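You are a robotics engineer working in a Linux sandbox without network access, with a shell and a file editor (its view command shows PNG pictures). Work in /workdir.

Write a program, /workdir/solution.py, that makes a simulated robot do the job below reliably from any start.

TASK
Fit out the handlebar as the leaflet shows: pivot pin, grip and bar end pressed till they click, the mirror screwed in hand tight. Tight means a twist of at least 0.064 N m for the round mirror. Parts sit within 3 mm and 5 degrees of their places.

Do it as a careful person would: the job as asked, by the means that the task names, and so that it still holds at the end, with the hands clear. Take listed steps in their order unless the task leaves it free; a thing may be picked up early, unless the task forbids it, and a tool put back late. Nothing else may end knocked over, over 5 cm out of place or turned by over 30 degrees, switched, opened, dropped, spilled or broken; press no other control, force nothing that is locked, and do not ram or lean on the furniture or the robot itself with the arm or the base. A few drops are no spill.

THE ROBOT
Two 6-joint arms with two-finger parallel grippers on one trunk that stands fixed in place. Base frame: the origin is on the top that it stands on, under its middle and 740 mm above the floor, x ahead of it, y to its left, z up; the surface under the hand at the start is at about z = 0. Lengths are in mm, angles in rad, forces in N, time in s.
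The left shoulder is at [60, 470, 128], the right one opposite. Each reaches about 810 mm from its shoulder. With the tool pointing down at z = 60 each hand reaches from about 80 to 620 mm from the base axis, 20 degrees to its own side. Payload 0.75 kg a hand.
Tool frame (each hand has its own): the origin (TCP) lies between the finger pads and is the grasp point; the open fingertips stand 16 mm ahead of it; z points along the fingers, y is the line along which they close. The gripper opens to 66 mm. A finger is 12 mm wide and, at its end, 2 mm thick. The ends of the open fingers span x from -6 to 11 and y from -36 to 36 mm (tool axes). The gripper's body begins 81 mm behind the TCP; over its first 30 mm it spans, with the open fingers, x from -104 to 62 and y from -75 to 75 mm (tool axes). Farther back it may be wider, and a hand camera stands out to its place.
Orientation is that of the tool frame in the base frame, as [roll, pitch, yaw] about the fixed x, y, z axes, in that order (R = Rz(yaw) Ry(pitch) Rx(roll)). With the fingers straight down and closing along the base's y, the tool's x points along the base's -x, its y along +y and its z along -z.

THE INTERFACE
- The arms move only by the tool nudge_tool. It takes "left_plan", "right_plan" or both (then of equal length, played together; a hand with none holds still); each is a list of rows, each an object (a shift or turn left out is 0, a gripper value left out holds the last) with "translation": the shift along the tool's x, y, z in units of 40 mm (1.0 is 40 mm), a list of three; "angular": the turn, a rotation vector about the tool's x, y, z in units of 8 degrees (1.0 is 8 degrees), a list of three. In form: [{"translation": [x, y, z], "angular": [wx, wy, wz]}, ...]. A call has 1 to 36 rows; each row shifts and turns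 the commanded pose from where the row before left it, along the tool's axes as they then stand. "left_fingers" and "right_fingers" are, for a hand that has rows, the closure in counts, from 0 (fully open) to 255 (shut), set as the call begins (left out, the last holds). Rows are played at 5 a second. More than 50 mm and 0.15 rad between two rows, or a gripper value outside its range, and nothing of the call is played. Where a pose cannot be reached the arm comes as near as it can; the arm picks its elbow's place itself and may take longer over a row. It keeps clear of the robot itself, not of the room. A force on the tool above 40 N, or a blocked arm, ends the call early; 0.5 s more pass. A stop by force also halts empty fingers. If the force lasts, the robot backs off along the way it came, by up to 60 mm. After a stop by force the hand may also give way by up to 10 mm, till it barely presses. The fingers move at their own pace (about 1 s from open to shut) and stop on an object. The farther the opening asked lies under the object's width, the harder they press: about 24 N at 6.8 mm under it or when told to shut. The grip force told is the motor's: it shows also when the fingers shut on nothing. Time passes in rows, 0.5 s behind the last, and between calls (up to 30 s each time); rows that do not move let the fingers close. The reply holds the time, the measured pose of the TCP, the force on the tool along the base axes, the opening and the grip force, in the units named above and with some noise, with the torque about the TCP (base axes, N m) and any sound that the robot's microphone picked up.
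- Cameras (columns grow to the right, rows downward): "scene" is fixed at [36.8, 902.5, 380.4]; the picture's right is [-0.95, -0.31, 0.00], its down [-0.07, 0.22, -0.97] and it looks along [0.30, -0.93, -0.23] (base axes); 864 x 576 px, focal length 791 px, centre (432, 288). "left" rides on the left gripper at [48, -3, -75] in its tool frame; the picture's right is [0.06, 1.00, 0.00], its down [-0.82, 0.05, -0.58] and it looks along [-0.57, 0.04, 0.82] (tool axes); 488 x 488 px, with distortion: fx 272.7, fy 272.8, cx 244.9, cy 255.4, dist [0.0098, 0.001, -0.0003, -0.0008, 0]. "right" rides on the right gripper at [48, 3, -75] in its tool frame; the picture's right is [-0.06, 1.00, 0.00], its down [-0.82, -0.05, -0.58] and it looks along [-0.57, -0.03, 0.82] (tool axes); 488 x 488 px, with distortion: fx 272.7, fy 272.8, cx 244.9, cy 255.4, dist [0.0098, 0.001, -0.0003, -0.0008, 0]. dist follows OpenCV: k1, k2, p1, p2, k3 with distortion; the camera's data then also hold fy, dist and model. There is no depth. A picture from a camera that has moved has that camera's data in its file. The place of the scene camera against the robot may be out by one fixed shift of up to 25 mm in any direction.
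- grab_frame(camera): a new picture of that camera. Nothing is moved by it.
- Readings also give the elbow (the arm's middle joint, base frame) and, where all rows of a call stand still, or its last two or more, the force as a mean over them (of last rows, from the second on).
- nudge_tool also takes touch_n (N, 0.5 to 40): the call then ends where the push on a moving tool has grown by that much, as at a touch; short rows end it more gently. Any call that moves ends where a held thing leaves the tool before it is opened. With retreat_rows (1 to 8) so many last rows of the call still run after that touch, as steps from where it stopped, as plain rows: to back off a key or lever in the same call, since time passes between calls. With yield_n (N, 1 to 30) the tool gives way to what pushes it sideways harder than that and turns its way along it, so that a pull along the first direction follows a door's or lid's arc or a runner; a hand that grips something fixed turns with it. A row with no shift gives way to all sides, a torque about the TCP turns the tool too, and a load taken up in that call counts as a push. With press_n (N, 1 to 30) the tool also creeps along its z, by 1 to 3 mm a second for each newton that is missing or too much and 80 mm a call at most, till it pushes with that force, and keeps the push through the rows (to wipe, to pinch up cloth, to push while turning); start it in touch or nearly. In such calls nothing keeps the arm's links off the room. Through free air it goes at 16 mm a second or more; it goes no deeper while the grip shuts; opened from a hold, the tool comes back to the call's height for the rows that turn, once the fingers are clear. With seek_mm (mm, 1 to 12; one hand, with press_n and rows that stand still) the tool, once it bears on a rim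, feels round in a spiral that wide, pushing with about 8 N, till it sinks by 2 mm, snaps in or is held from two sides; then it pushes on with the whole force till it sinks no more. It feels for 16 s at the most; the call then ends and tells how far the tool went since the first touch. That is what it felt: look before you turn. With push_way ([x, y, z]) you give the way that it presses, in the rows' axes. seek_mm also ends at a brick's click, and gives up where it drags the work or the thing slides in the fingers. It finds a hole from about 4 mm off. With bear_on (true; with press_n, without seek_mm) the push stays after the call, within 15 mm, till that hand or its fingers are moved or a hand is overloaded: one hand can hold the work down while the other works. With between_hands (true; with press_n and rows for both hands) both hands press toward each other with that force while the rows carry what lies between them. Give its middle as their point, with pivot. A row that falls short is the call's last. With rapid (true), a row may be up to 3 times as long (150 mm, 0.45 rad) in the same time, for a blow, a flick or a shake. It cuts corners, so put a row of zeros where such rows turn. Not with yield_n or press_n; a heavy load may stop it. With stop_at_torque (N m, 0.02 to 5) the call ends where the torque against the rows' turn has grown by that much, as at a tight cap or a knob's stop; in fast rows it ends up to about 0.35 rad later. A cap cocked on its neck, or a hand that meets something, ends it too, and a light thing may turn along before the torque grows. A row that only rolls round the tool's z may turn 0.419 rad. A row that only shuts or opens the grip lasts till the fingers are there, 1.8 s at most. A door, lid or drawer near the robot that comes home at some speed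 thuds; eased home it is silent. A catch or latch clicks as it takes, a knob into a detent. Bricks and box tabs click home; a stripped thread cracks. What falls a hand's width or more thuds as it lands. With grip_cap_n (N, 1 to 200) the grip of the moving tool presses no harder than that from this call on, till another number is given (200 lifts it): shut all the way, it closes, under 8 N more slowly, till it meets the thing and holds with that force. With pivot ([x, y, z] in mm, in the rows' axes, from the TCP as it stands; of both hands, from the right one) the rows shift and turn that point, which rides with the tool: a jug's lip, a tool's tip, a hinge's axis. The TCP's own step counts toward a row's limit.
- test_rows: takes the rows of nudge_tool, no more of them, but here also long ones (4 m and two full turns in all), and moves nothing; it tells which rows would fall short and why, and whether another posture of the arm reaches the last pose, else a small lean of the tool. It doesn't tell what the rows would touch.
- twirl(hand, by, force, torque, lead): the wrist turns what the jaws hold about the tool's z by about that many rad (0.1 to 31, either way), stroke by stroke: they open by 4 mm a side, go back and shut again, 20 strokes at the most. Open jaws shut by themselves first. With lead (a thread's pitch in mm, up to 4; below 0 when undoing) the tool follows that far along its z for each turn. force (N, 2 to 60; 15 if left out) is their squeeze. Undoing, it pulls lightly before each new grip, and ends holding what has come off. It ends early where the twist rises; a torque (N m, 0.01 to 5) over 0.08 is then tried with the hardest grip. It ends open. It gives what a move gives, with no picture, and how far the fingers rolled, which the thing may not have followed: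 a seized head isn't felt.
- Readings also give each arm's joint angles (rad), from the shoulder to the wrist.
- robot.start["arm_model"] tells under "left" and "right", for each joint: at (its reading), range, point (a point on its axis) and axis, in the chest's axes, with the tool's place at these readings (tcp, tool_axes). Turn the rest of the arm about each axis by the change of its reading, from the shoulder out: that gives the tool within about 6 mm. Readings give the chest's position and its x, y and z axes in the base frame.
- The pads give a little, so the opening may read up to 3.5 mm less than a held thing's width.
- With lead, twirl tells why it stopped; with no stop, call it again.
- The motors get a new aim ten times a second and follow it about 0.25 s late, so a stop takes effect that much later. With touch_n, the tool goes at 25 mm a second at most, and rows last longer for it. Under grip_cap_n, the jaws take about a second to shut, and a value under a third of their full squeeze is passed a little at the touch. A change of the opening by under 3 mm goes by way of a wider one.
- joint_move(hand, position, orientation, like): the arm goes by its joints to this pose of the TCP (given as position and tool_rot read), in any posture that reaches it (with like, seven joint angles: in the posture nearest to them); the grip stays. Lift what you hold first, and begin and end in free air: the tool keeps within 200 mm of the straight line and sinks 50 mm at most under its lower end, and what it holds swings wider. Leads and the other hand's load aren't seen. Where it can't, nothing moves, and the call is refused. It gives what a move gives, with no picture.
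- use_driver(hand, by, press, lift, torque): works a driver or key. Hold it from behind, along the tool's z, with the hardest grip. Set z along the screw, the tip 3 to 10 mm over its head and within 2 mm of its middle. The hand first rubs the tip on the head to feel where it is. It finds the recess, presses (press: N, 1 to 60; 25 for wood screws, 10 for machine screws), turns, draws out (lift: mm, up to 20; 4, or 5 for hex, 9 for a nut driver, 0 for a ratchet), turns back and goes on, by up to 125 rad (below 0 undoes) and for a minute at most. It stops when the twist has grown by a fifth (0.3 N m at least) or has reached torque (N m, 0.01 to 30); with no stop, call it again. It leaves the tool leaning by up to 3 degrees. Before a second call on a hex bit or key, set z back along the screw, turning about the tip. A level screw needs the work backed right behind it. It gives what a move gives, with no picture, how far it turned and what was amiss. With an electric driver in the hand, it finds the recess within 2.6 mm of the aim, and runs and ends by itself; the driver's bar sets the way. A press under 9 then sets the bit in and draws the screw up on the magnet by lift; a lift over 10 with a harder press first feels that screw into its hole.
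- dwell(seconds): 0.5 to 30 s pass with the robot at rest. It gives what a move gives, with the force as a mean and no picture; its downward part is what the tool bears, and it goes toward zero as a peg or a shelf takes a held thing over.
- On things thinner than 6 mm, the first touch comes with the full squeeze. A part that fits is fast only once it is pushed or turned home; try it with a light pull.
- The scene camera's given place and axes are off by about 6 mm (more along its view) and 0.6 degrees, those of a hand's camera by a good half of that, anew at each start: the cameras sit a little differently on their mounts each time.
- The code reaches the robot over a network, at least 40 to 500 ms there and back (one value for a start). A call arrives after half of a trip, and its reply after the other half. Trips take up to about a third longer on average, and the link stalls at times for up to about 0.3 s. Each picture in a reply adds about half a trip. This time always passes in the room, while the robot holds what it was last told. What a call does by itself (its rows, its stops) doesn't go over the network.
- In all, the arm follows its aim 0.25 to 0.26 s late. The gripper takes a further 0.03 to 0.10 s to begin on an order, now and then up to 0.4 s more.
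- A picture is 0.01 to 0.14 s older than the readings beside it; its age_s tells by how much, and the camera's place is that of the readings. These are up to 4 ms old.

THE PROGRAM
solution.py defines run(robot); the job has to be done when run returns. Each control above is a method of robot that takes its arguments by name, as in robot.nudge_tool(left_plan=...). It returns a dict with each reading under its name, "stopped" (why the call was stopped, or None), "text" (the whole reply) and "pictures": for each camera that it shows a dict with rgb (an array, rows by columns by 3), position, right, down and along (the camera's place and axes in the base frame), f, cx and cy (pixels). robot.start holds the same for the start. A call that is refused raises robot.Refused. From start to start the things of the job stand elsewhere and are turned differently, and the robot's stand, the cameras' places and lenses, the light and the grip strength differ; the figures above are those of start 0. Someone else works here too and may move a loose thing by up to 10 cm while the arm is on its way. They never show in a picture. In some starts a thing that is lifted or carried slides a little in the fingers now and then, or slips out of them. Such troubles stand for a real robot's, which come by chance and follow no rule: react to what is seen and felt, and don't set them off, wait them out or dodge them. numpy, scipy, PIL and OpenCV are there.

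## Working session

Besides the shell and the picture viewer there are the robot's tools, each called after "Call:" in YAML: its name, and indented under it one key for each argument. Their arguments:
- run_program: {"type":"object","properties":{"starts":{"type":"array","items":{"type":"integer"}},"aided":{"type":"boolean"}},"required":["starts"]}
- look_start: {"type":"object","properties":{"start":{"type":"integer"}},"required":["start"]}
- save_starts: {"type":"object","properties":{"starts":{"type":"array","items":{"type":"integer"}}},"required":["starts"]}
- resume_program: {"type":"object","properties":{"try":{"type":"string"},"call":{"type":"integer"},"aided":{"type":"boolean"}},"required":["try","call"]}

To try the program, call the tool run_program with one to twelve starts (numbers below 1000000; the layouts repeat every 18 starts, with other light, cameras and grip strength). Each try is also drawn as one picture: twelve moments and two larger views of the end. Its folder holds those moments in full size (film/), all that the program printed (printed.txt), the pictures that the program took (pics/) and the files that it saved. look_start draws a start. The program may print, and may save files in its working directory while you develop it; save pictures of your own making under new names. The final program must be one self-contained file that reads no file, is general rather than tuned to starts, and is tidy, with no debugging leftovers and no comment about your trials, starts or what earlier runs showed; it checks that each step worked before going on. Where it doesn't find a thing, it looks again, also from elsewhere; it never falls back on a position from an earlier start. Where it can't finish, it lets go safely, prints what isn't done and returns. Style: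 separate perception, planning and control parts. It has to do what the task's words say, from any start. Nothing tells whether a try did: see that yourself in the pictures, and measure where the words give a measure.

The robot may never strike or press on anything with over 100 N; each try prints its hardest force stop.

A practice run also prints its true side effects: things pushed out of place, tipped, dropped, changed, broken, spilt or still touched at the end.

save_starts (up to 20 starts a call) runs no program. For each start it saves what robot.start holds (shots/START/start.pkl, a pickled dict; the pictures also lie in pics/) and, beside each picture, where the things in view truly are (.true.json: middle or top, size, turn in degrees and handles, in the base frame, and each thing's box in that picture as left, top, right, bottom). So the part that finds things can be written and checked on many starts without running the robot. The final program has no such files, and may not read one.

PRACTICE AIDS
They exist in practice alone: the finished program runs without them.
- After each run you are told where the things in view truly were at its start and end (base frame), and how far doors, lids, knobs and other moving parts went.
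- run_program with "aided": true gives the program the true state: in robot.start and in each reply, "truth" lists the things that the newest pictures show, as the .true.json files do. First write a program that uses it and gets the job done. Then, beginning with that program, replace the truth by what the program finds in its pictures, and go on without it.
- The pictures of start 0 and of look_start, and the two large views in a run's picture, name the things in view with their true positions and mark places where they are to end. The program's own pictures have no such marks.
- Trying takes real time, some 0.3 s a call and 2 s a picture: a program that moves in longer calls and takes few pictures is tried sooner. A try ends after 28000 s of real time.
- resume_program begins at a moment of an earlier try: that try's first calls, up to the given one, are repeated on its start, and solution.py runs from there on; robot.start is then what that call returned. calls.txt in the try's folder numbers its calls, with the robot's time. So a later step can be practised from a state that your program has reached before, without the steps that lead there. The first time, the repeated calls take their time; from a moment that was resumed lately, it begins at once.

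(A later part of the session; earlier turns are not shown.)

```bash
cd /workdir; cat src/f_plan.py
```

```text
# ======================================================================================
# Planning: clearances, paths, grasps and places to look from
# ======================================================================================

FAR = 40.0              # gaps beyond this are all alike
TRANSIT_GAP = 16.0
DOWNWARD = pose(turn=np.diag([-1.0, 1.0, -1.0]))
PAD_X, TIP_Z = 3.5, 16.0
OPEN = 66
HOVER, SPARE = 45.0, 18.0
JOINT_REACH = np.array([450, 450, 400, 200, 200, 130])      # about how far each joint moves the hand, mm / rad
STUB_FRICTION, STUB_LIFT, FRICTION_RADIUS = 17.0, 3.0, 100.0    # N, N for each hand, mm
WORKING_SPOT, WORKING_RANGE = np.array([255, -8, -87 * DEG]), np.array([40, 35, 22 * DEG])


def edge_points(shape, spacing):
    """Points along the edges of a shape, thinned out to about one in each cell of that size."""
    points = [np.linspace(start, end, int(np.linalg.norm(end - start) / spacing) + 2)
              for piece in shape if piece.paint for start, end in piece.points[piece.ends]]
    points = np.vstack(points)
    return points[np.unique(np.floor(points / spacing), axis=0, return_index=True)[1]]


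@functools.lru_cache(maxsize=None)
def hand_balls(width):
    """Balls (x, y, z, radius) that fill out the gripper, with more margin far from the tips."""
    finger = edge_points([piece for piece in gripper_shape(width) if piece.trust][1:], 5.0)
    side = [(*point, 0.04 * (TIP_Z - point[2])) for point in finger]
    side += [(x, width / 2 + 17, -62, 21) for x in (-11, 12)]
    side += [(x, y, -93, 24) for x in (-16, 16) for y in (15, 40, 62)]
    middle = [(48, 0, -86, 23), (-80, 0, -128, 41), (-45, 0, -135, 32), (0, 0, -140, 45), (0, 0, -195, 48)]
    return np.vstack([side, np.array(side) * (1, -1, 1, 1), middle])


@functools.lru_cache(maxsize=None)
def part_points(kind):
    return edge_points(kind.shape, 8.0)


def with_part(balls, kind, in_hand):
    points = place(in_hand, part_points(kind))
    return np.vstack([balls, np.c_[points, np.zeros(len(points))]])


def gaps_to(solids, points, radii):
    """The gap between each ball and the nearest solid or the table."""
    gaps = np.minimum(points[:, 2] - radii, FAR)
    for shape, where in solids:
        low, high = np.min([piece.low for piece in shape], 0), np.max([piece.high for piece in shape], 0)
        local = place(inverse(where), points)
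        near = np.flatnonzero(np.maximum(low - local, local - high).max(axis=1) - radii < gaps)
        local = local[near]
        for piece in shape if len(near) else ():
            bound = np.linalg.norm(local - np.clip(local, piece.low, piece.high), axis=1)
            close = bound - radii[near] < gaps[near]
            if piece.paint and close.any():
                depth, index = piece.depth(local[close]), near[close]
                distance = np.where(depth > 0, np.maximum(depth, bound[close]), depth)
                gaps[index] = np.minimum(gaps[index], distance - radii[index])
    return gaps


def clearances(side, tools, balls, solids):
    """The least gap between an arm and the solids at each of many tool poses."""
    links = posture(side, solve_joints(side, tools))
    hand = balls[:, :3] @ tools[:, :3, :3].transpose(0, 2, 1) + tools[:, None, :3, 3]
    forearm = np.linspace(links.elbow, links.wrist, 7, axis=1)[:, :-1]
    points = np.concatenate([hand, forearm, links.corner[:, None]], axis=1).reshape(-1, 3)
    radii = np.tile(np.r_[balls[:, 3], np.full(6, 50.0), 35.0], len(tools))
    return gaps_to(solids, points, radii).reshape(len(tools), -1).min(1)


def strain(side, tools):
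    """The cost of tool poses that lean far or lie near the joints' limits; infinite beyond them."""
    joints = solve_joints(side, tools)
    room = joint_room(joints)
    lean = np.arccos(np.clip(-tools[..., 2, 2], -1, 1))
    cost = lean ** 2 + 0.15 * joints[..., 3] ** 2 + 0.01 * joints[..., 5] ** 2 + 4 * np.maximum(0.25 - room, 0)
    return np.where(room > 0, cost, np.inf)


def choose(side, options, costs, balls, solids, least=0.5, ample=10.0):
    """The index and the cost of the best option, each a series of tool poses, or None."""
    costs = costs + strain(side, options).max(axis=1)
    order = np.argsort(costs)[:np.isfinite(costs).sum()]
    best = None
    for first in range(0, len(order), 16):
        batch = order[first:first + 16]
        if best and costs[batch[0]] >= best[1]:
            break
        gaps = clearances(side, options[batch].reshape(-1, 4, 4), balls, solids).reshape(len(batch), -1).min(1)
        totals = np.where(gaps >= least, costs[batch] + np.maximum(1 - gaps / ample, 0) ** 2, np.inf)
        if np.isfinite(totals.min()) and (not best or totals.min() < best[1]):
            best = batch[totals.argmin()], totals.min()
    return best


def distance_between(first, second):
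    step = step_between(first, second)
    return np.linalg.norm(step[:3]) + 150 * np.linalg.norm(step[3:])


def straight_path(start, goal, spacing=12.0):
    count = int(distance_between(start, goal) / spacing) + 1
    return np.array([blend(start, goal, share) for share in np.arange(1, count + 1) / count])


def joint_path(side, corners, spacing=15.0):
    """Tool poses along straight lines between sets of joint angles, without the first."""
    lines = [np.linspace(first, last, int(np.linalg.norm((last - first) * JOINT_REACH) / spacing) + 2)[1:]
             for first, last in zip(corners, corners[1:])]
    return posture(side, np.vstack(lines)).tool


def escape(side, tool, gaps_at):
    """Joint angles that lead step by step up and away from whatever is near, and the gap at each."""
    random, way = np.random.default_rng(0), [solve_joints(side, tool)]
    gaps = [gaps_at(tool[None])[0]]
    for stride in (12, 16, 22, 30, 35, 40):
        tool = posture(side, way[-1]).tool
        steps = np.vstack([solve_joints(side, np.array([shift(z=stride) @ tool, tool @ shift(z=-stride)])) - way[-1],
                           random.normal(size=(24, 6)) * stride / 2 / JOINT_REACH])
        halfway, tools = (posture(side, way[-1] + share * steps).tool for share in (0.5, 1))
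        room, reached = joint_room(way[-1] + steps), gaps_at(tools)
        merit = reached + 0.4 * tools[:, 2, 3] + 100 * np.minimum(room, 0.1) + 3 * (np.arange(len(steps)) < 2)
        merit[np.minimum(gaps_at(halfway), reached) < min(gaps[-1], TRANSIT_GAP) - 1] = -np.inf
        merit[(room < min(joint_room(way[-1]), 0)) | (np.abs(steps).max(axis=1) > 0.5)] = -np.inf
        if np.isfinite(merit.max()):
            way.append(way[-1] + steps[merit.argmax()])
            gaps.append(reached[merit.argmax()])
    return np.array(way), np.array(gaps)


def plan_path(side, start, goal, balls, solids):
    """A free path as a list of tool poses: straight if that will do, else up, over and down; or None."""
    def gaps_at(tools):
        return clearances(side, tools, balls, solids)

    def free(path, gap):
        return all(gaps_at(path[i::4]).min() >= gap for i in range(min(4, len(path))))

    least = gaps_at(np.array([start, goal]))
    if least[1] < min(least[0], 0) - 3:
        return None
    if distance_between(start, goal) < 90:
        path = straight_path(start, goal)
        if joint_room(solve_joints(side, path)).min() > -0.12 and free(path, min(*least, 8) - 1):
            return list(path)
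    (out, out_gaps), (back, back_gaps) = (escape(side, end, gaps_at) for end in (start, goal))
    random = np.random.default_rng(0)
    bows = [(0, -0.3 * k, -0.1 * k, 0, 0, 0) for k in range(3)]
    wild = list(random.normal((0, -0.4, 0, 0, 0, 0), (0.4, 0.3, 0.3, 0.3, 0.3, 0.5), (25, 6)))
    for wanted, bow in [(26, bow) for bow in bows] + [(TRANSIT_GAP - 3, bow) for bow in bows + wild]:
        gap = min(wanted, out_gaps.max(), back_gaps.max())
        exits = (np.flatnonzero(gaps >= gap)[::-1][::2] for gaps in (out_gaps, back_gaps))
        for first, last in sorted(itertools.product(*exits), key=sum):
            via = np.clip((out[first] + back[last]) / 2 + bow, JOINT_LOW, JOINT_HIGH)
            if free(joint_path(side, [out[first], via, back[last]]), gap - 2):
                return [*joint_path(side, [*out[:first + 1], via, *back[last::-1]])[:-1], goal]
    return None


@dataclass
class Hold:
    """A way to hold a part: the tool's pose in the part's frame, and the opening on the way in."""
    tool: np.ndarray
    cost: float
    width: float
    opening: float


def pinch(point, turn, overlap, pad=PAD_X):
    """The tool pose whose pads meet at a point, with the fingertips reaching some way past it."""
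    return shift(*point) @ turn @ shift(-pad, 0, overlap - TIP_Z)


def pinches(points, overlap, width, tilts, best_tilt, flip_cost, turn=DOWNWARD, pad=PAD_X):
    """Holds at points, with the wrist tilted toward the part's +x; unflipped, the camera is there too."""
    return [Hold(pinch(point, spin(EY, tilt * DEG) @ turn @ spin(EZ, np.pi * (1 - flip)), overlap, pad),
                 0.15 * rank + ((tilt - best_tilt) / 40) ** 2 + flip * min(flip_cost, 9), width, min(width + SPARE, OPEN))
            for rank, point in enumerate(points) for tilt in tilts for flip in range(1 + (flip_cost < np.inf))]


def holds(kind):
    if kind is LEVER:
        points = [(62, 25.1, 0), (78, 25.3, 0), (98, 24.5, 0), (124, 26, 0)]
        return [replace(hold, cost=hold.cost + 0.15 * (4 - overlap))
                for overlap in (4, 2) for hold in pinches(points, overlap, 8.5, (-30, -18, -9, 0, 9, 18, 30), 0, 0)]
    if kind is PIN:
        return pinches([(0, 0, 12.2)], 3.2, 12.8, (-55, -45, -30, -15, 0, 15, 30, 45, 55), 15, np.inf)
    if kind is RING:
        return pinches([(0, 0, 0)], 5, 36, (-30, -15, 0, 12, 24, 36, 50, 65), 24, 1.5, pad=2)
    if kind is TUBE:
        return pinches([(5, 0, 0), (-10, 0, 0), (18, 0, 0)], 7, 27, (-30, -15, 0, 15, 30), 10, 1)
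    if kind is GRIP:
        return pinches([(5, 0, 0), (-10, 0, 0), (18, 0, 0)], 8, 34.2, (-30, -15, 0, 15, 30), 10, 1)
    if kind is PLUG:
        return pinches([(15, 0, 0)], 5.5, 30.8, (-30, -15, 0, 15, 30, 45, 60), 15, 1)
    return pinches([(0, 1.2, MIRROR_HEAD)], 10, 19.4, (0,), 0, 0, pad=0)


def rolls(kind, count):
    """Turns of a part about its axis."""
    return np.array([spin(kind.axis, angle) for angle in np.arange(count) * 2 * np.pi / count])


def vantages(target, distances, lowest):
    """Camera poses all round a point: for each place, many ways to turn the camera roughly toward it."""
    distance, height, bearing = np.array(list(itertools.product(distances, range(lowest, 90, 11), range(0, 360, 18)))).T
    upright = Rotation.from_euler("ZX", np.c_[bearing, -90 - height], degrees=True).as_matrix()
    angles = np.random.default_rng(0).uniform((-180, -30, -22), (180, -2, 22), (40 * len(upright), 3))
    cameras = np.tile(np.eye(4), (len(upright), 40, 1, 1))
    cameras[..., :3, :3] = upright[:, None] @ Rotation.from_euler("ZXY", angles, degrees=True).as_matrix().reshape(-1, 40, 3, 3)
    cameras[..., :3, 3] = (target - distance[:, None] * upright[..., 2])[:, None]
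    return cameras.reshape(-1, 4, 4)


def framing_cost(cameras, points):
    """The cost of points that lie off the middle of the picture, outside it or behind the open fingers."""
    local = (points - cameras[:, None, :3, 3]) @ cameras[:, :3, :3]
    u, v = np.abs(local[..., 0] / local[..., 2]), local[..., 1] / local[..., 2]
    lost = (u > 0.75) | (np.abs(v) > 0.78) | (v > -0.28) & (u > 0.28)
    return 3 * lost.mean(axis=1) + 2 * (u.mean(axis=1) ** 2 + (v.mean(axis=1) + 0.28) ** 2)


def plan_vantage(arm, points, distances, solids, covers, height=55, unlike=()):
    """A tool pose from which the camera sees the points, from about that height and from a new side."""
    target = points.mean(axis=0)
    cameras = vantages(target, distances, min(height, 25) - 10)
    cameras = cameras[np.isfinite(strain(arm.side, cameras @ inverse(arm.mount)))]
    eyes, tools = cameras[:, :3, 3], cameras @ inverse(arm.mount)
    ranges = np.linalg.norm(eyes - target, axis=1)
    ways = (eyes - target) / ranges[:, None]
    costs = ((np.arcsin(ways[:, 2]) / DEG - height) / 30) ** 2 + (ranges / distances[0] - 1) * 1.5
    costs += 0.15 * np.abs(solve_joints(arm.side, tools) - arm.joints) @ (1, 1, 1, 0.5, 0.5, 0.5)
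    costs += framing_cost(cameras, points) + sum(3 * (ways @ unit(eye - target)) ** 4 for eye in unlike)
    places, index = np.unique(eyes.round(1), axis=0, return_inverse=True)
    costs += 5 * np.array([hidden_from(eye, points, covers).mean() for eye in places])[index.ravel()]
    best = choose(arm.side, tools[:, None], costs, hand_balls(OPEN), solids, TRANSIT_GAP, 30)
    return best and tools[best[0]]


def plan_mating(side, kind, seat, in_hand, distances, width, solids, least=0.5):
    """The roll of a held part that lets it go to its seat from those distances, and the cost."""
    ends = seat @ rolls(kind, 1 if kind is LEVER else 24)
    options = np.stack([ends @ shift(*kind.axis * distance) @ inverse(in_hand) for distance in distances], axis=1)
    best = choose(side, options, np.zeros(len(ends)), hand_balls(round(width)), solids, least, ample=4)
    return best and (ends[best[0]], best[1])


def plan_pick(side, kind, where, seat, distances, solids, seat_solids):
    """The best hold with which a part can be both taken and fitted, and the part's pose rolled to suit."""
    best = (np.inf, None)
    narrow = [replace(hold, cost=hold.cost + 0.3, opening=hold.width + 9) for hold in holds(kind)]
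    for hold in sorted(holds(kind) + narrow, key=lambda hold: hold.cost):
        if hold.cost >= best[0]:
            break
        poses = where @ rolls(kind, 36 if kind.round else 1)
        options = np.stack([poses @ hold.tool @ shift(z=-back) for back in (0, 4, 12, HOVER)], axis=1)
        taken = choose(side, options, np.zeros(len(poses)), hand_balls(round(hold.opening)), solids, -1, 3)
        if taken and hold.cost + taken[1] < best[0]:
            fitted = plan_mating(side, kind, seat, inverse(hold.tool), distances, hold.width + 8, seat_solids)
            if fitted and hold.cost + taken[1] + fitted[1] < best[0]:
                best = hold.cost + taken[1] + fitted[1], (hold, poses[taken[0]])
    return best[1]


def tool_for(kind, target, in_hand, near):
    """The tool pose that puts a held part on a target; a free roll is set to keep the tool as it is."""
    if kind is not LEVER:
        now = (near @ in_hand)[:3, :3]
        target = pose(target[:3, 3], turn_between(now @ kind.axis, target[:3, :3] @ kind.axis) @ now)
    return target @ inverse(in_hand)


def stub_holds(end):
    """Holds on the stub's post or on its bar, for sliding it over the mat."""
    options = []
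    for roll in (0, -18, 18, -36, 36):
        turn = spin(EX, roll * DEG) @ DOWNWARD
        if end == "post":
            found = pinches([(-121, 0, 84)], 4, 39.4, (-40, -25, -10, 5, 20), -15, 0, turn)
        else:
            found = pinches([(55, 0, BAR_Z), (75, 0, BAR_Z)], 18, 22, (-5, 10, 25, 40), 15, 0, turn)
        options += [replace(hold, cost=hold.cost + (roll / (22 if end == "post" else 60)) ** 2) for hold in found]
    return options


def plan_two_holds(path, solids):
    """For each hand a hold with which the two can slide the stub along a path, or None."""
    path, best = np.array(path), (np.inf, None)
    some = path[np.linspace(0, len(path) - 1, 5).round().astype(int)]
    for sides in itertools.permutations(SHOULDERS):
        chosen, total, others = {}, 0, []
        for side, end in zip(sides, ("post", "bar")):
            options = [hold for hold in stub_holds(end) if np.isfinite(strain(side, path @ hold.tool)).all()]
            if not options:
                break
            tools = np.array([[some[0] @ hold.tool @ shift(z=-HOVER), *(some @ hold.tool),
                               some[-1] @ hold.tool @ shift(z=-HOVER)] for hold in options])
            costs = np.array([hold.cost for hold in options])
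            for step, other in enumerate(others):
                costs[clearances(side, tools[:, step], hand_balls(OPEN), other) < 8] = np.inf
            costs[clearances(side, tools[:, 1], hand_balls(OPEN), [(STUB.shape, some[0])]) < 2] = np.inf
            found = choose(side, tools, costs, hand_balls(OPEN), solids, 8, 25)
            if not found:
                break
            chosen[side], total = options[found[0]], total + found[1]
            others = [arm_solids(side, tool, OPEN) for tool in tools[found[0]]]
        else:
            best = min(best, (total, chosen), key=lambda option: option[0])
    return best[1]


def sliding_forces(step, places):
    """The forces, in the stub's axes, with which hands at two places along it slide it by a step."""
    along, across, twist = STUB_FRICTION * unit((step[0], step[1], step[5] * FRICTION_RADIUS))
    shares = np.linalg.solve([(1, 1), places], (across, twist * FRICTION_RADIUS))
    return [np.array([along / 2, share, STUB_LIFT]) for share in shares]


def ground_points(kind, where):
    """Points round what a thing has standing in the way of the stub's plate."""
    points = place(where, edge_points(kind.shape if kind in PARTS else kind.shape[:1], 14.0))
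    return points[points[:, 2] < (60 if kind in PARTS else 12), :2]


def plate_gaps(spots, points):
    """The gap between the stub's plate at many spots (x, y, yaw) and the nearest of some points."""
    x, y = (points[:, i].astype(np.float32) - spots[..., i, None].astype(np.float32) for i in (0, 1))
    cosine, sine = np.cos(spots[..., 2:], dtype=np.float32), np.sin(spots[..., 2:], dtype=np.float32)
    return np.maximum(np.abs(x * cosine + y * sine) - 140, np.abs(y * cosine - x * sine) - 60).min(axis=-1, initial=60)


def awkwardness(spots):
    """The cost of spots for the stub: off the working spot, or with the boss or the lever far from the left arm."""
    miss = spots - WORKING_SPOT
    miss[:, 2] = wrap(miss[:, 2])
    cost = np.sum((miss / WORKING_RANGE) ** 2, axis=1)
    for point, reach in ((BOSS, 465), ((-10, 61, 0), 545)):
        away = spots[:, :2] + (turns_about(2, spots[:, 2]) @ point - SHOULDERS["left"])[:, :2]
        cost += (np.maximum(np.linalg.norm(away, axis=1) - reach, 0) / 10) ** 2
    return cost


def plan_slide(start, fixed, loose):
    """A path of spots for the stub to the working spot, clear of fixed and of loose points."""
    def paths(ways):
        corners = np.concatenate([np.broadcast_to(start, (len(ways), 1, 3)), ways], axis=1)
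        return np.concatenate([np.linspace(corners[:, i], corners[:, i + 1], 9, axis=1)[:, 1:] for i in range(3)], axis=1)

    def costs(ways):
        spots = paths(ways)
        total = np.linalg.norm(np.diff(spots, axis=1, prepend=spots[:, :1] * 0 + start) * (1, 1, 100), axis=2).sum(1) / 250
        for points, wanted, weight in ((fixed, 25, 10), (loose, 25, 6)):
            gaps = plate_gaps(spots, points)
            allowed = np.minimum(wanted, plate_gaps(start, points) + 4 * np.arange(gaps.shape[1]))
            total += weight * (np.maximum(allowed - gaps, 0).max(axis=1) / wanted) ** 2 + 2 * (1 - gaps[:, -1] / 60) ** 2
        return total + 3 * awkwardness(ways[:, -1])

    random, best = np.random.default_rng(0), (np.inf, None)
    turn = wrap(WORKING_SPOT[2] - start[2])
    for turn in [turn] + [turn - np.sign(turn) * 2 * np.pi] * int(abs(turn) > 1.7):
        elite = np.linspace(start, (*WORKING_SPOT[:2], start[2] + turn), 4)[None, 1:]
        for scale in (1, 0.7, 0.5, 0.3, 0.2, 0.1, 0.05):
            steps = random.normal(size=(400, 3, 3)) * scale * np.array([(60, 60, 0.5)] * 2 + [WORKING_RANGE / 2])
            ways = np.concatenate([elite, elite[random.integers(len(elite), size=400)] + steps])
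            elite = ways[np.argsort(costs(ways))[:10]]
        best = min(best, (costs(elite[:1])[0], paths(elite[:1])[0]), key=lambda option: option[0])
    return np.vstack([start, best[1]])


def plan_lay_down(side, kind, in_hand, width, solids):
    """A tool pose that rests a held part on free mat, or None."""
    resting = [rest.pose for rest in RESTS[kind] if rest.swing or kind is RING]
    resting = np.array([where @ roll for where in resting for roll in rolls(kind, 12 if kind.round else 1)])
    resting[:, 2, 3] -= [place(where, part_points(kind))[:, 2].min() - 1 for where in resting]
    spots = [flat_pose(x, y, yaw) for x in range(130, 500, 60) for y in range(-420, 421, 60) for yaw in np.arange(8) * np.pi / 4]
    tools = (np.array(spots)[:, None] @ resting @ inverse(in_hand)).reshape(-1, 4, 4)
    costs = np.linalg.norm(tools[:, :2, 3] - (300, 0.3 * SHOULDERS[side][1]), axis=1) / 300
    costs[tools[:, 2, 2] > -0.55] = np.inf
    lifted = [(shape, shift(z=20) @ where) for shape, where in solids]
    tools = tools[np.argsort(costs + strain(side, tools))[:1500]]
    roomy = clearances(side, shift(z=20) @ tools, with_part(hand_balls(round(width) + 14), kind, in_hand), lifted) > 15
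    best = roomy.any() and choose(side, tools[roomy, None], np.arange(roomy.sum()) / 500, hand_balls(round(width)), solids, -1, 3)
    return tools[roomy][best[0]] if best else None
```

```bash
cd /workdir; cat src/h_skills.py
```

```text
# ======================================================================================
# Skills: moving about, looking, taking and letting go
# ======================================================================================

FIXTURES = (GRIP_BOARD, LEVER_BOARD, STUB, LEAFLET)
UNEXPLORED = [box((100, 700), (-520, 520), (0, 190), "mat"), box((560, 700), (-340, 300), (0, 270), "mat")]
SURVEY = ((310, 290, 285, -0.6, 20), (265, 185, 260, -1.1, 10))     # x, y, z, yaw and tilt of the left hand
SEARCH_SPOTS = np.array([(x, y, 10.0) for x in (140, 320, 500) for y in range(-475, 476, 190)])


def overhead(side, x, y, z, yaw, tilt_deg):
    """A tool pose high over the bench, given for the left hand and mirrored for the right."""
    sign = np.sign(SHOULDERS[side][1])
    return flat_pose(x, y * sign, yaw * sign, z) @ spin(EY, tilt_deg * DEG) @ DOWNWARD


def parking(side):
    return overhead(side, 300, 380, 280, -0.4, 0)


def nearer_side(point):
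    return "left" if point[1] > 0 else "right"


class Moving:
    """Collision-free moves of the hands."""

    def __init__(self, robot):
        self.rig = Rig(robot)
        self.world, self.hands = self.rig.world, self.rig.hands

    def held(self, side):
        return [kind for kind in PARTS if self.world[kind].parent is self.world.arms[side]]

    def obstacles(self, side, *without):
        unexplored = [(UNEXPLORED, np.eye(4))] * (not all(self.world[kind].known for kind in FIXTURES))
        return self.world.solids((*without, *self.held(side))) + self.world.arms[OTHER[side]].solids() + unexplored

    def way_to(self, side, goal):
        hand = self.hands[side]
        balls = hand_balls(round(hand.arm.width))
        for kind in self.held(side):
            balls = with_part(balls, kind, self.world[kind].local)
        return plan_path(side, hand.pose, goal, balls, self.obstacles(side))

    def travel(self, side, goal, make_way=True):
        """Moves a hand through free air; the other hand makes way if it has to."""
        path = self.way_to(side, goal)
        aside = not path and make_way and self.way_to(OTHER[side], parking(OTHER[side]))
        if aside:
            self.hands[OTHER[side]].travel(aside)
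            path = self.way_to(side, goal)
        if not path:
            raise Setback(f"no free way for the {side} hand")
        self.hands[side].travel(path)

    def park(self, side):
        if distance_between(self.hands[side].pose, parking(side)) > 30:
            self.travel(side, parking(side))


class Looking(Moving):
    """Finding things and keeping track of them."""

    def look(self, *sides):
        """Takes pictures and refits the fixtures to them; gives the views, and whether the stub was in one."""
        views = self.rig.pictures(*sides)
        seen = {kind for kind in (STUB, LEVER_BOARD, GRIP_BOARD) for side, view in views.items()
                if self.world.observe(view, side, kind).taken}
        return views, STUB in seen

    def sees(self, kind, *sides):
        """Refits a part that lies or sits somewhere and may have moved a little; True if it is seen."""
        return self.world.track(self.look(*sides)[0], kind, [spread(0.2, 0.2), spread(3, 4)])

    def go_to_see(self, side, points, distances, without=(), reserved=(), **options):
        """Takes a hand's camera to where it sees the points; False if there is no such place."""
        covers = [*self.world.solids((*without, STAND)), *self.world.arms[OTHER[side]].solids(), *reserved]
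        goal = plan_vantage(self.world.arms[side], np.array(points), distances, [*self.obstacles(side), *reserved],
                            covers, **options)
        if goal is not None:
            self.travel(side, goal)
        return goal is not None

    def go_to_study(self, side, kind, **options):
        points = place(self.world[kind].pose, part_points(kind))
        return self.go_to_see(side, points[::len(points) // 24 + 1], (170, 200, 240), [kind], **options)

    def eye(self, side):
        arm = self.world.arms[side]
        return place(arm.pose, arm.mount[:3, 3])

    def survey(self):
        """Finds the fixtures, and has both cameras see the stub so that both arms agree on it."""
        witnesses = set()
        for spot in SURVEY:
            for side in SHOULDERS:
                self.travel(side, overhead(side, *spot))
            views = self.rig.pictures(*SHOULDERS)
            witnesses |= {kind: recognise(self.world, views, kind) for kind in FIXTURES}[STUB]
        for spot in SEARCH_SPOTS[np.argsort(np.linalg.norm(SEARCH_SPOTS - (350, 0, 0), axis=1))]:
            if not all(self.world[kind].known for kind in FIXTURES):
                self.overview(nearer_side(spot), spot)
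        if not all(self.world[kind].known for kind in FIXTURES):
            raise Setback("the stub, the boards and the leaflet were not all found")
        for side in sorted(set(SHOULDERS) - witnesses):
            self.check_stub(side)

    def overview(self, side, spot, **options):
        """Looks at a spot from high up and checks the fixtures; gives the views and what was seen."""
        if not self.go_to_see(side, [spot], (370, 330, 420), [STUB], **{"height": 75} | options):
            return {}, []
        views = self.rig.pictures(side)
        return views, [kind for kind in FIXTURES if recognise(self.world, views, kind)]

    def check_stub(self, side):
        """Sees the stub anew with one camera, also where it has been moved."""
        self.park(OTHER[side])
        eyes = []
        for _ in range(3):
            if STUB in self.overview(side, self.world[STUB].pose[:3, 3], unlike=eyes)[1]:
                return
            eyes.append(self.eye(side))
        raise Setback("the stub is not seen")

    def find(self, kind, near):
        """Searches the bench for a part, from the nearest spots outward, from above and then aslant."""
        self.world.forget(kind)
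        near = np.r_[np.clip(near[:2], BENCH[0] + 100, BENCH[1] - 100), 10]
        spots = [near, *SEARCH_SPOTS[np.argsort(np.linalg.norm(SEARCH_SPOTS - near, axis=1))]]
        decoys = []
        for height, spot in itertools.product((85, 50), spots):
            side = nearer_side(spot)
            if abs(spot[1]) < 200:
                self.park(OTHER[side])
            for view in self.overview(side, spot, height=height)[0].values():
                for sighting in sightings(self.world, view, side, kind)[:3]:
                    point = sighting.spot[:3, 3]
                    if sighting.merit > WEAK_MERIT and all(np.linalg.norm(point - decoy) > 25 for decoy in decoys):
                        if self.confirm(kind, sighting):
                            return
                        decoys.append(point)
        raise Setback(f"the {kind.name} was not found")

    def confirm(self, kind, sighting):
        """Goes close to a sighting, and adopts the part if it is there."""
        point = sighting.spot[:3, 3] + EZ * sighting.rest.level
        side = nearer_side(point)
        self.world.put(kind, sighting.pose, spread(10, 10))
        reached = self.go_to_study(side, kind, height=75)
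        self.world.forget(kind)
        if not reached:
            return False
        found = sightings(self.world, self.look(side)[0][side], side, kind)
        if found and found[0].merit >= FAIR_MERIT:
            adopt(self.world, kind, found[0])
        return self.world[kind].known

    def locate(self, side, kind):
        """Makes sure where a part lies: by a close look where it is believed to be, else by a search."""
        body, near = self.world[kind], self.last_seen[kind]
        eyes = []
        while body.known and len(eyes) < 2:
            self.world.loosen(kind, spread(1.5, 1))
            if self.go_to_study(side, kind, unlike=eyes) and self.sees(kind, side):
                return
            eyes.append(self.eye(side))
        self.find(kind, body.pose[:3, 3] if body.known else near)
        self.go_to_study(side, kind, height=45, unlike=[self.eye(side)])
        self.sees(kind, side)

    def last_seen(self):
        return {kind: self.world[HOLDERS.get(kind, [LEVER_BOARD])[0]].pose[:3, 3] for kind in PARTS}


# How far from its seat each part first meets the stub, and where on the part that happens.
MOUTHS = {LEVER: (20.9, (2.5, -9, 0)), PIN: (22.1, (0, 0, -16.5)), RING: (126.3, (-2.5, 0, 0)),
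          TUBE: (121.3, (-59.5, 0, 0)), GRIP: (114.0, (-59, 0, 0)), PLUG: (29.7, (-28, 0, 0)),
          MIRROR: (10.0, (0, 0, 0))}
STAGING = 22.0


class Handling(Looking):
    """Taking parts, letting them go, and sliding the stub."""

    def seat(self, kind):
        return self.world[STUB].pose @ kind.seat

    def offset(self, kind):
        """How far a part is from its seat along its axis, and how far its leading end is off that axis."""
        tip = np.array(MOUTHS[kind][1])
        miss = place(inverse(self.seat(kind)) @ self.world[kind].pose, tip) - tip
        return miss @ kind.axis, miss - (miss @ kind.axis) * kind.axis

    def slant(self, kind):
        """The angle between a part and its seat."""
        turn = inverse(self.seat(kind)) @ self.world[kind].pose
        if kind is LEVER:
            return np.linalg.norm(rotation_vector(turn))
        return np.arccos(np.clip(kind.axis @ turn[:3, :3] @ kind.axis, -1, 1))

    def entered(self, kind):
        distance, aside = self.offset(kind)
        return -6 < distance < MOUTHS[kind][0] - 3.5 and np.linalg.norm(aside) < 6 and self.slant(kind) < 20 * DEG

    def way_in(self, kind):
        """The distances from the seat at which the hand has to be clear."""
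        mouth = MOUTHS[kind][0]
        return {RING: 8.0, PIN: 0.0}.get(kind, 1.5), mouth, mouth + STAGING

    def hover(self, side, kind):
        """Puts the open hand over a part; gives the hold and the tool pose for it."""
        body = self.world[kind]
        for _ in range(3):
            seen = body.pose
            plan = plan_pick(side, kind, seen, self.seat(kind), self.way_in(kind),
                             self.world.solids([kind]), self.world.solids([kind]))
            if plan is None:
                raise Setback(f"no way to take the {kind.name}")
            hold, rolled = plan
            self.travel(side, rolled @ hold.tool @ shift(z=-HOVER))
            if not self.sees(kind, side):
                raise Setback(f"the {kind.name} is not where it was")
            goal = body.pose @ inverse(seen) @ rolled @ hold.tool
            if distance_between(goal, rolled @ hold.tool) < 8:
                return hold, goal
        raise Setback(f"the {kind.name} does not stay put")

    def take(self, side, kind):
        hand = self.hands[side]
        hold, goal = self.hover(side, kind)
        other = [(shape, shift(z=FAR) @ where) for shape, where in self.world.arms[OTHER[side]].solids()]
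        if clearances(side, shift(z=FAR) @ goal[None], hand_balls(OPEN), other)[0] < 15:
            self.park(OTHER[side])
        hand.grip(hold.opening)
        hand.line(goal @ shift(z=-14))
        hand.settle(goal @ shift(z=-14), within=1.2, tries=3)
        hand.line(goal, pace=6)
        hand.settle(goal, within=0.9, tries=3)
        hand.grip(0)
        if abs(hand.arm.width - hold.width + 1) > 3.5:
            self.world.loosen(kind, spread(4, 4))
            hand.grip(hold.opening)
            hand.line(goal @ shift(z=-HOVER))
            raise Setback(f"the fingers missed the {kind.name}")
        pads = shift(PAD_X, 0, 10)
        slip = step_between(goal @ pads, hand.pose @ pads) * (1, 0, 1, kind is LEVER, 1, 0)
        in_hand = inverse(hold.tool @ pads @ step_pose(slip) @ inverse(pads))
        self.world.put(kind, hand.pose @ in_hand, np.zeros((6, 6)), hand.arm)
        self.world.loosen(kind, self.slip(kind, 1.5) + spread(0.4, 0))

    def lost(self, side, kind):
        return self.hands[side].arm.width < 0.5 * min(hold.width for hold in holds(kind))

    def slip(self, kind, size):
        """The covariance of a held part's sliding between the pads by about so many mm, and turning there."""
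        doubt = spread([size, 0.12, size], np.array([1.5 if kind is LEVER else 0.9, 1.5, 0.6]) * size)
        return carried(doubt, shift(-PAD_X, 0, -10) @ self.world[kind].local)

    def let_go(self, side, kind, parent=None):
        """Opens the fingers a little, so that the part stays where it is."""
        hand = self.hands[side]
        hand.relax()
        self.last_seen[kind] = self.world[kind].pose[:3, 3]
        self.world.put(kind, self.world[kind].pose, spread(1.5, 2), parent)
        hand.grip(OPEN if kind is MIRROR else hand.arm.width + 14)

    def draw_back(self, side, distance=HOVER):
        hand = self.hands[side]
        hand.line(hand.pose @ shift(z=-distance), pace=10)
        hand.grip(OPEN)

    def lay_down(self, side, kind):
        hand = self.hands[side]
        goal = plan_lay_down(side, kind, self.world[kind].local, hand.arm.width, self.world.solids([kind]))
        if goal is None:
            raise Setback(f"no room to lay the {kind.name} down")
        self.travel(side, shift(z=35) @ goal)
        hand.line(goal, pace=6)
        self.let_go(side, kind)
        self.draw_back(side)
        self.world.loosen(kind, spread(4, 4))

    def stub_spot(self):
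        where = self.world[STUB].pose
        return np.r_[where[:2, 3], yaw_of(where)]

    def arrange_stub(self):
        """Slides the stub to where both arms can work on it, in as few holds as will do."""
        for _ in range(6):
            mast = rolls(PIN, 24)[:, :2, 0] * 62
            fixed = [ground_points(kind, self.world[kind].pose) for kind in (LEVER_BOARD, GRIP_BOARD, LEAFLET)]
            loose = [ground_points(kind, self.world[kind].pose) for kind in PARTS
                     if self.world[kind].known and self.world[kind].parent is None]
            spots = plan_slide(self.stub_spot(), np.vstack([mast, *fixed]), np.vstack([mast, *loose]))
            if np.linalg.norm((spots[-1] - spots[0]) / WORKING_RANGE) < 0.7:
                return
            path = [flat_pose(*spot) for spot in spots]
            solids = self.world.solids([STUB, *(kind for kind in PARTS if self.world[kind].parent is self.world[STUB])])
            for count in range(len(path), 2, -2):
                chosen = plan_two_holds(path[:count], solids)
                if chosen:
                    self.slide_stub(path[:count], chosen)
                    break
            else:
                raise Setback("no way to hold the stub")
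        raise Setback("the stub does not get to its working spot")

    def slide_stub(self, path, chosen):
        stub = self.world[STUB]
        for index, (side, hold) in enumerate(chosen.items()):
            self.travel(side, stub.pose @ hold.tool @ shift(z=-HOVER), make_way=index == 0)
        if not self.look(*chosen)[1] or distance_between(stub.pose, path[0]) > 15:
            raise Setback("the stub is not where it was")
        for side, hold in chosen.items():
            self.hands[side].line(stub.pose @ hold.tool)
            self.hands[side].settle(stub.pose @ hold.tool, within=1.5, turn=1.5 * DEG, tries=2)
        path = np.array([stub.pose, *paced(path, 5)])
        places = [hold.tool[0, 3] for hold in chosen.values()]
        forces = np.array([sliding_forces(step, places) for step in map(step_between, path, path[1:])])
        try:
            for side in chosen:
                self.hands[side].grip(0)
            aims = {}
            for index, (side, hold) in enumerate(chosen.items()):
                hand = self.hands[side]
                aims[hand] = [hand.aims_along([where @ hold.tool], where[:3, :3] @ force)[0]
                              for where, force in zip(path[1:], forces[:, index])]
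            self.rig.play(aims)
        finally:
            post, bar = (self.hands[side].pose @ inverse(hold.tool) for side, hold in chosen.items())
            post, bar = place(post, (-121, 0, 84)), place(bar, (55, 0, BAR_Z))
            yaw = np.arctan2(*(bar - post)[1::-1])
            self.world.put(STUB, flat_pose(*post[:2], yaw) @ shift(121), flat_spread(6, 3))
            self.rig.play({hand: [hand.rest(hand.arm.joints)] for hand in self.hands.values()})
            for side in chosen:
                self.hands[side].grip(OPEN)
            for side in chosen:
                self.hands[side].line(self.hands[side].pose @ shift(z=-HOVER))
        if not self.look(*chosen)[1]:
            raise Setback("the stub is not where it was slid to")
```

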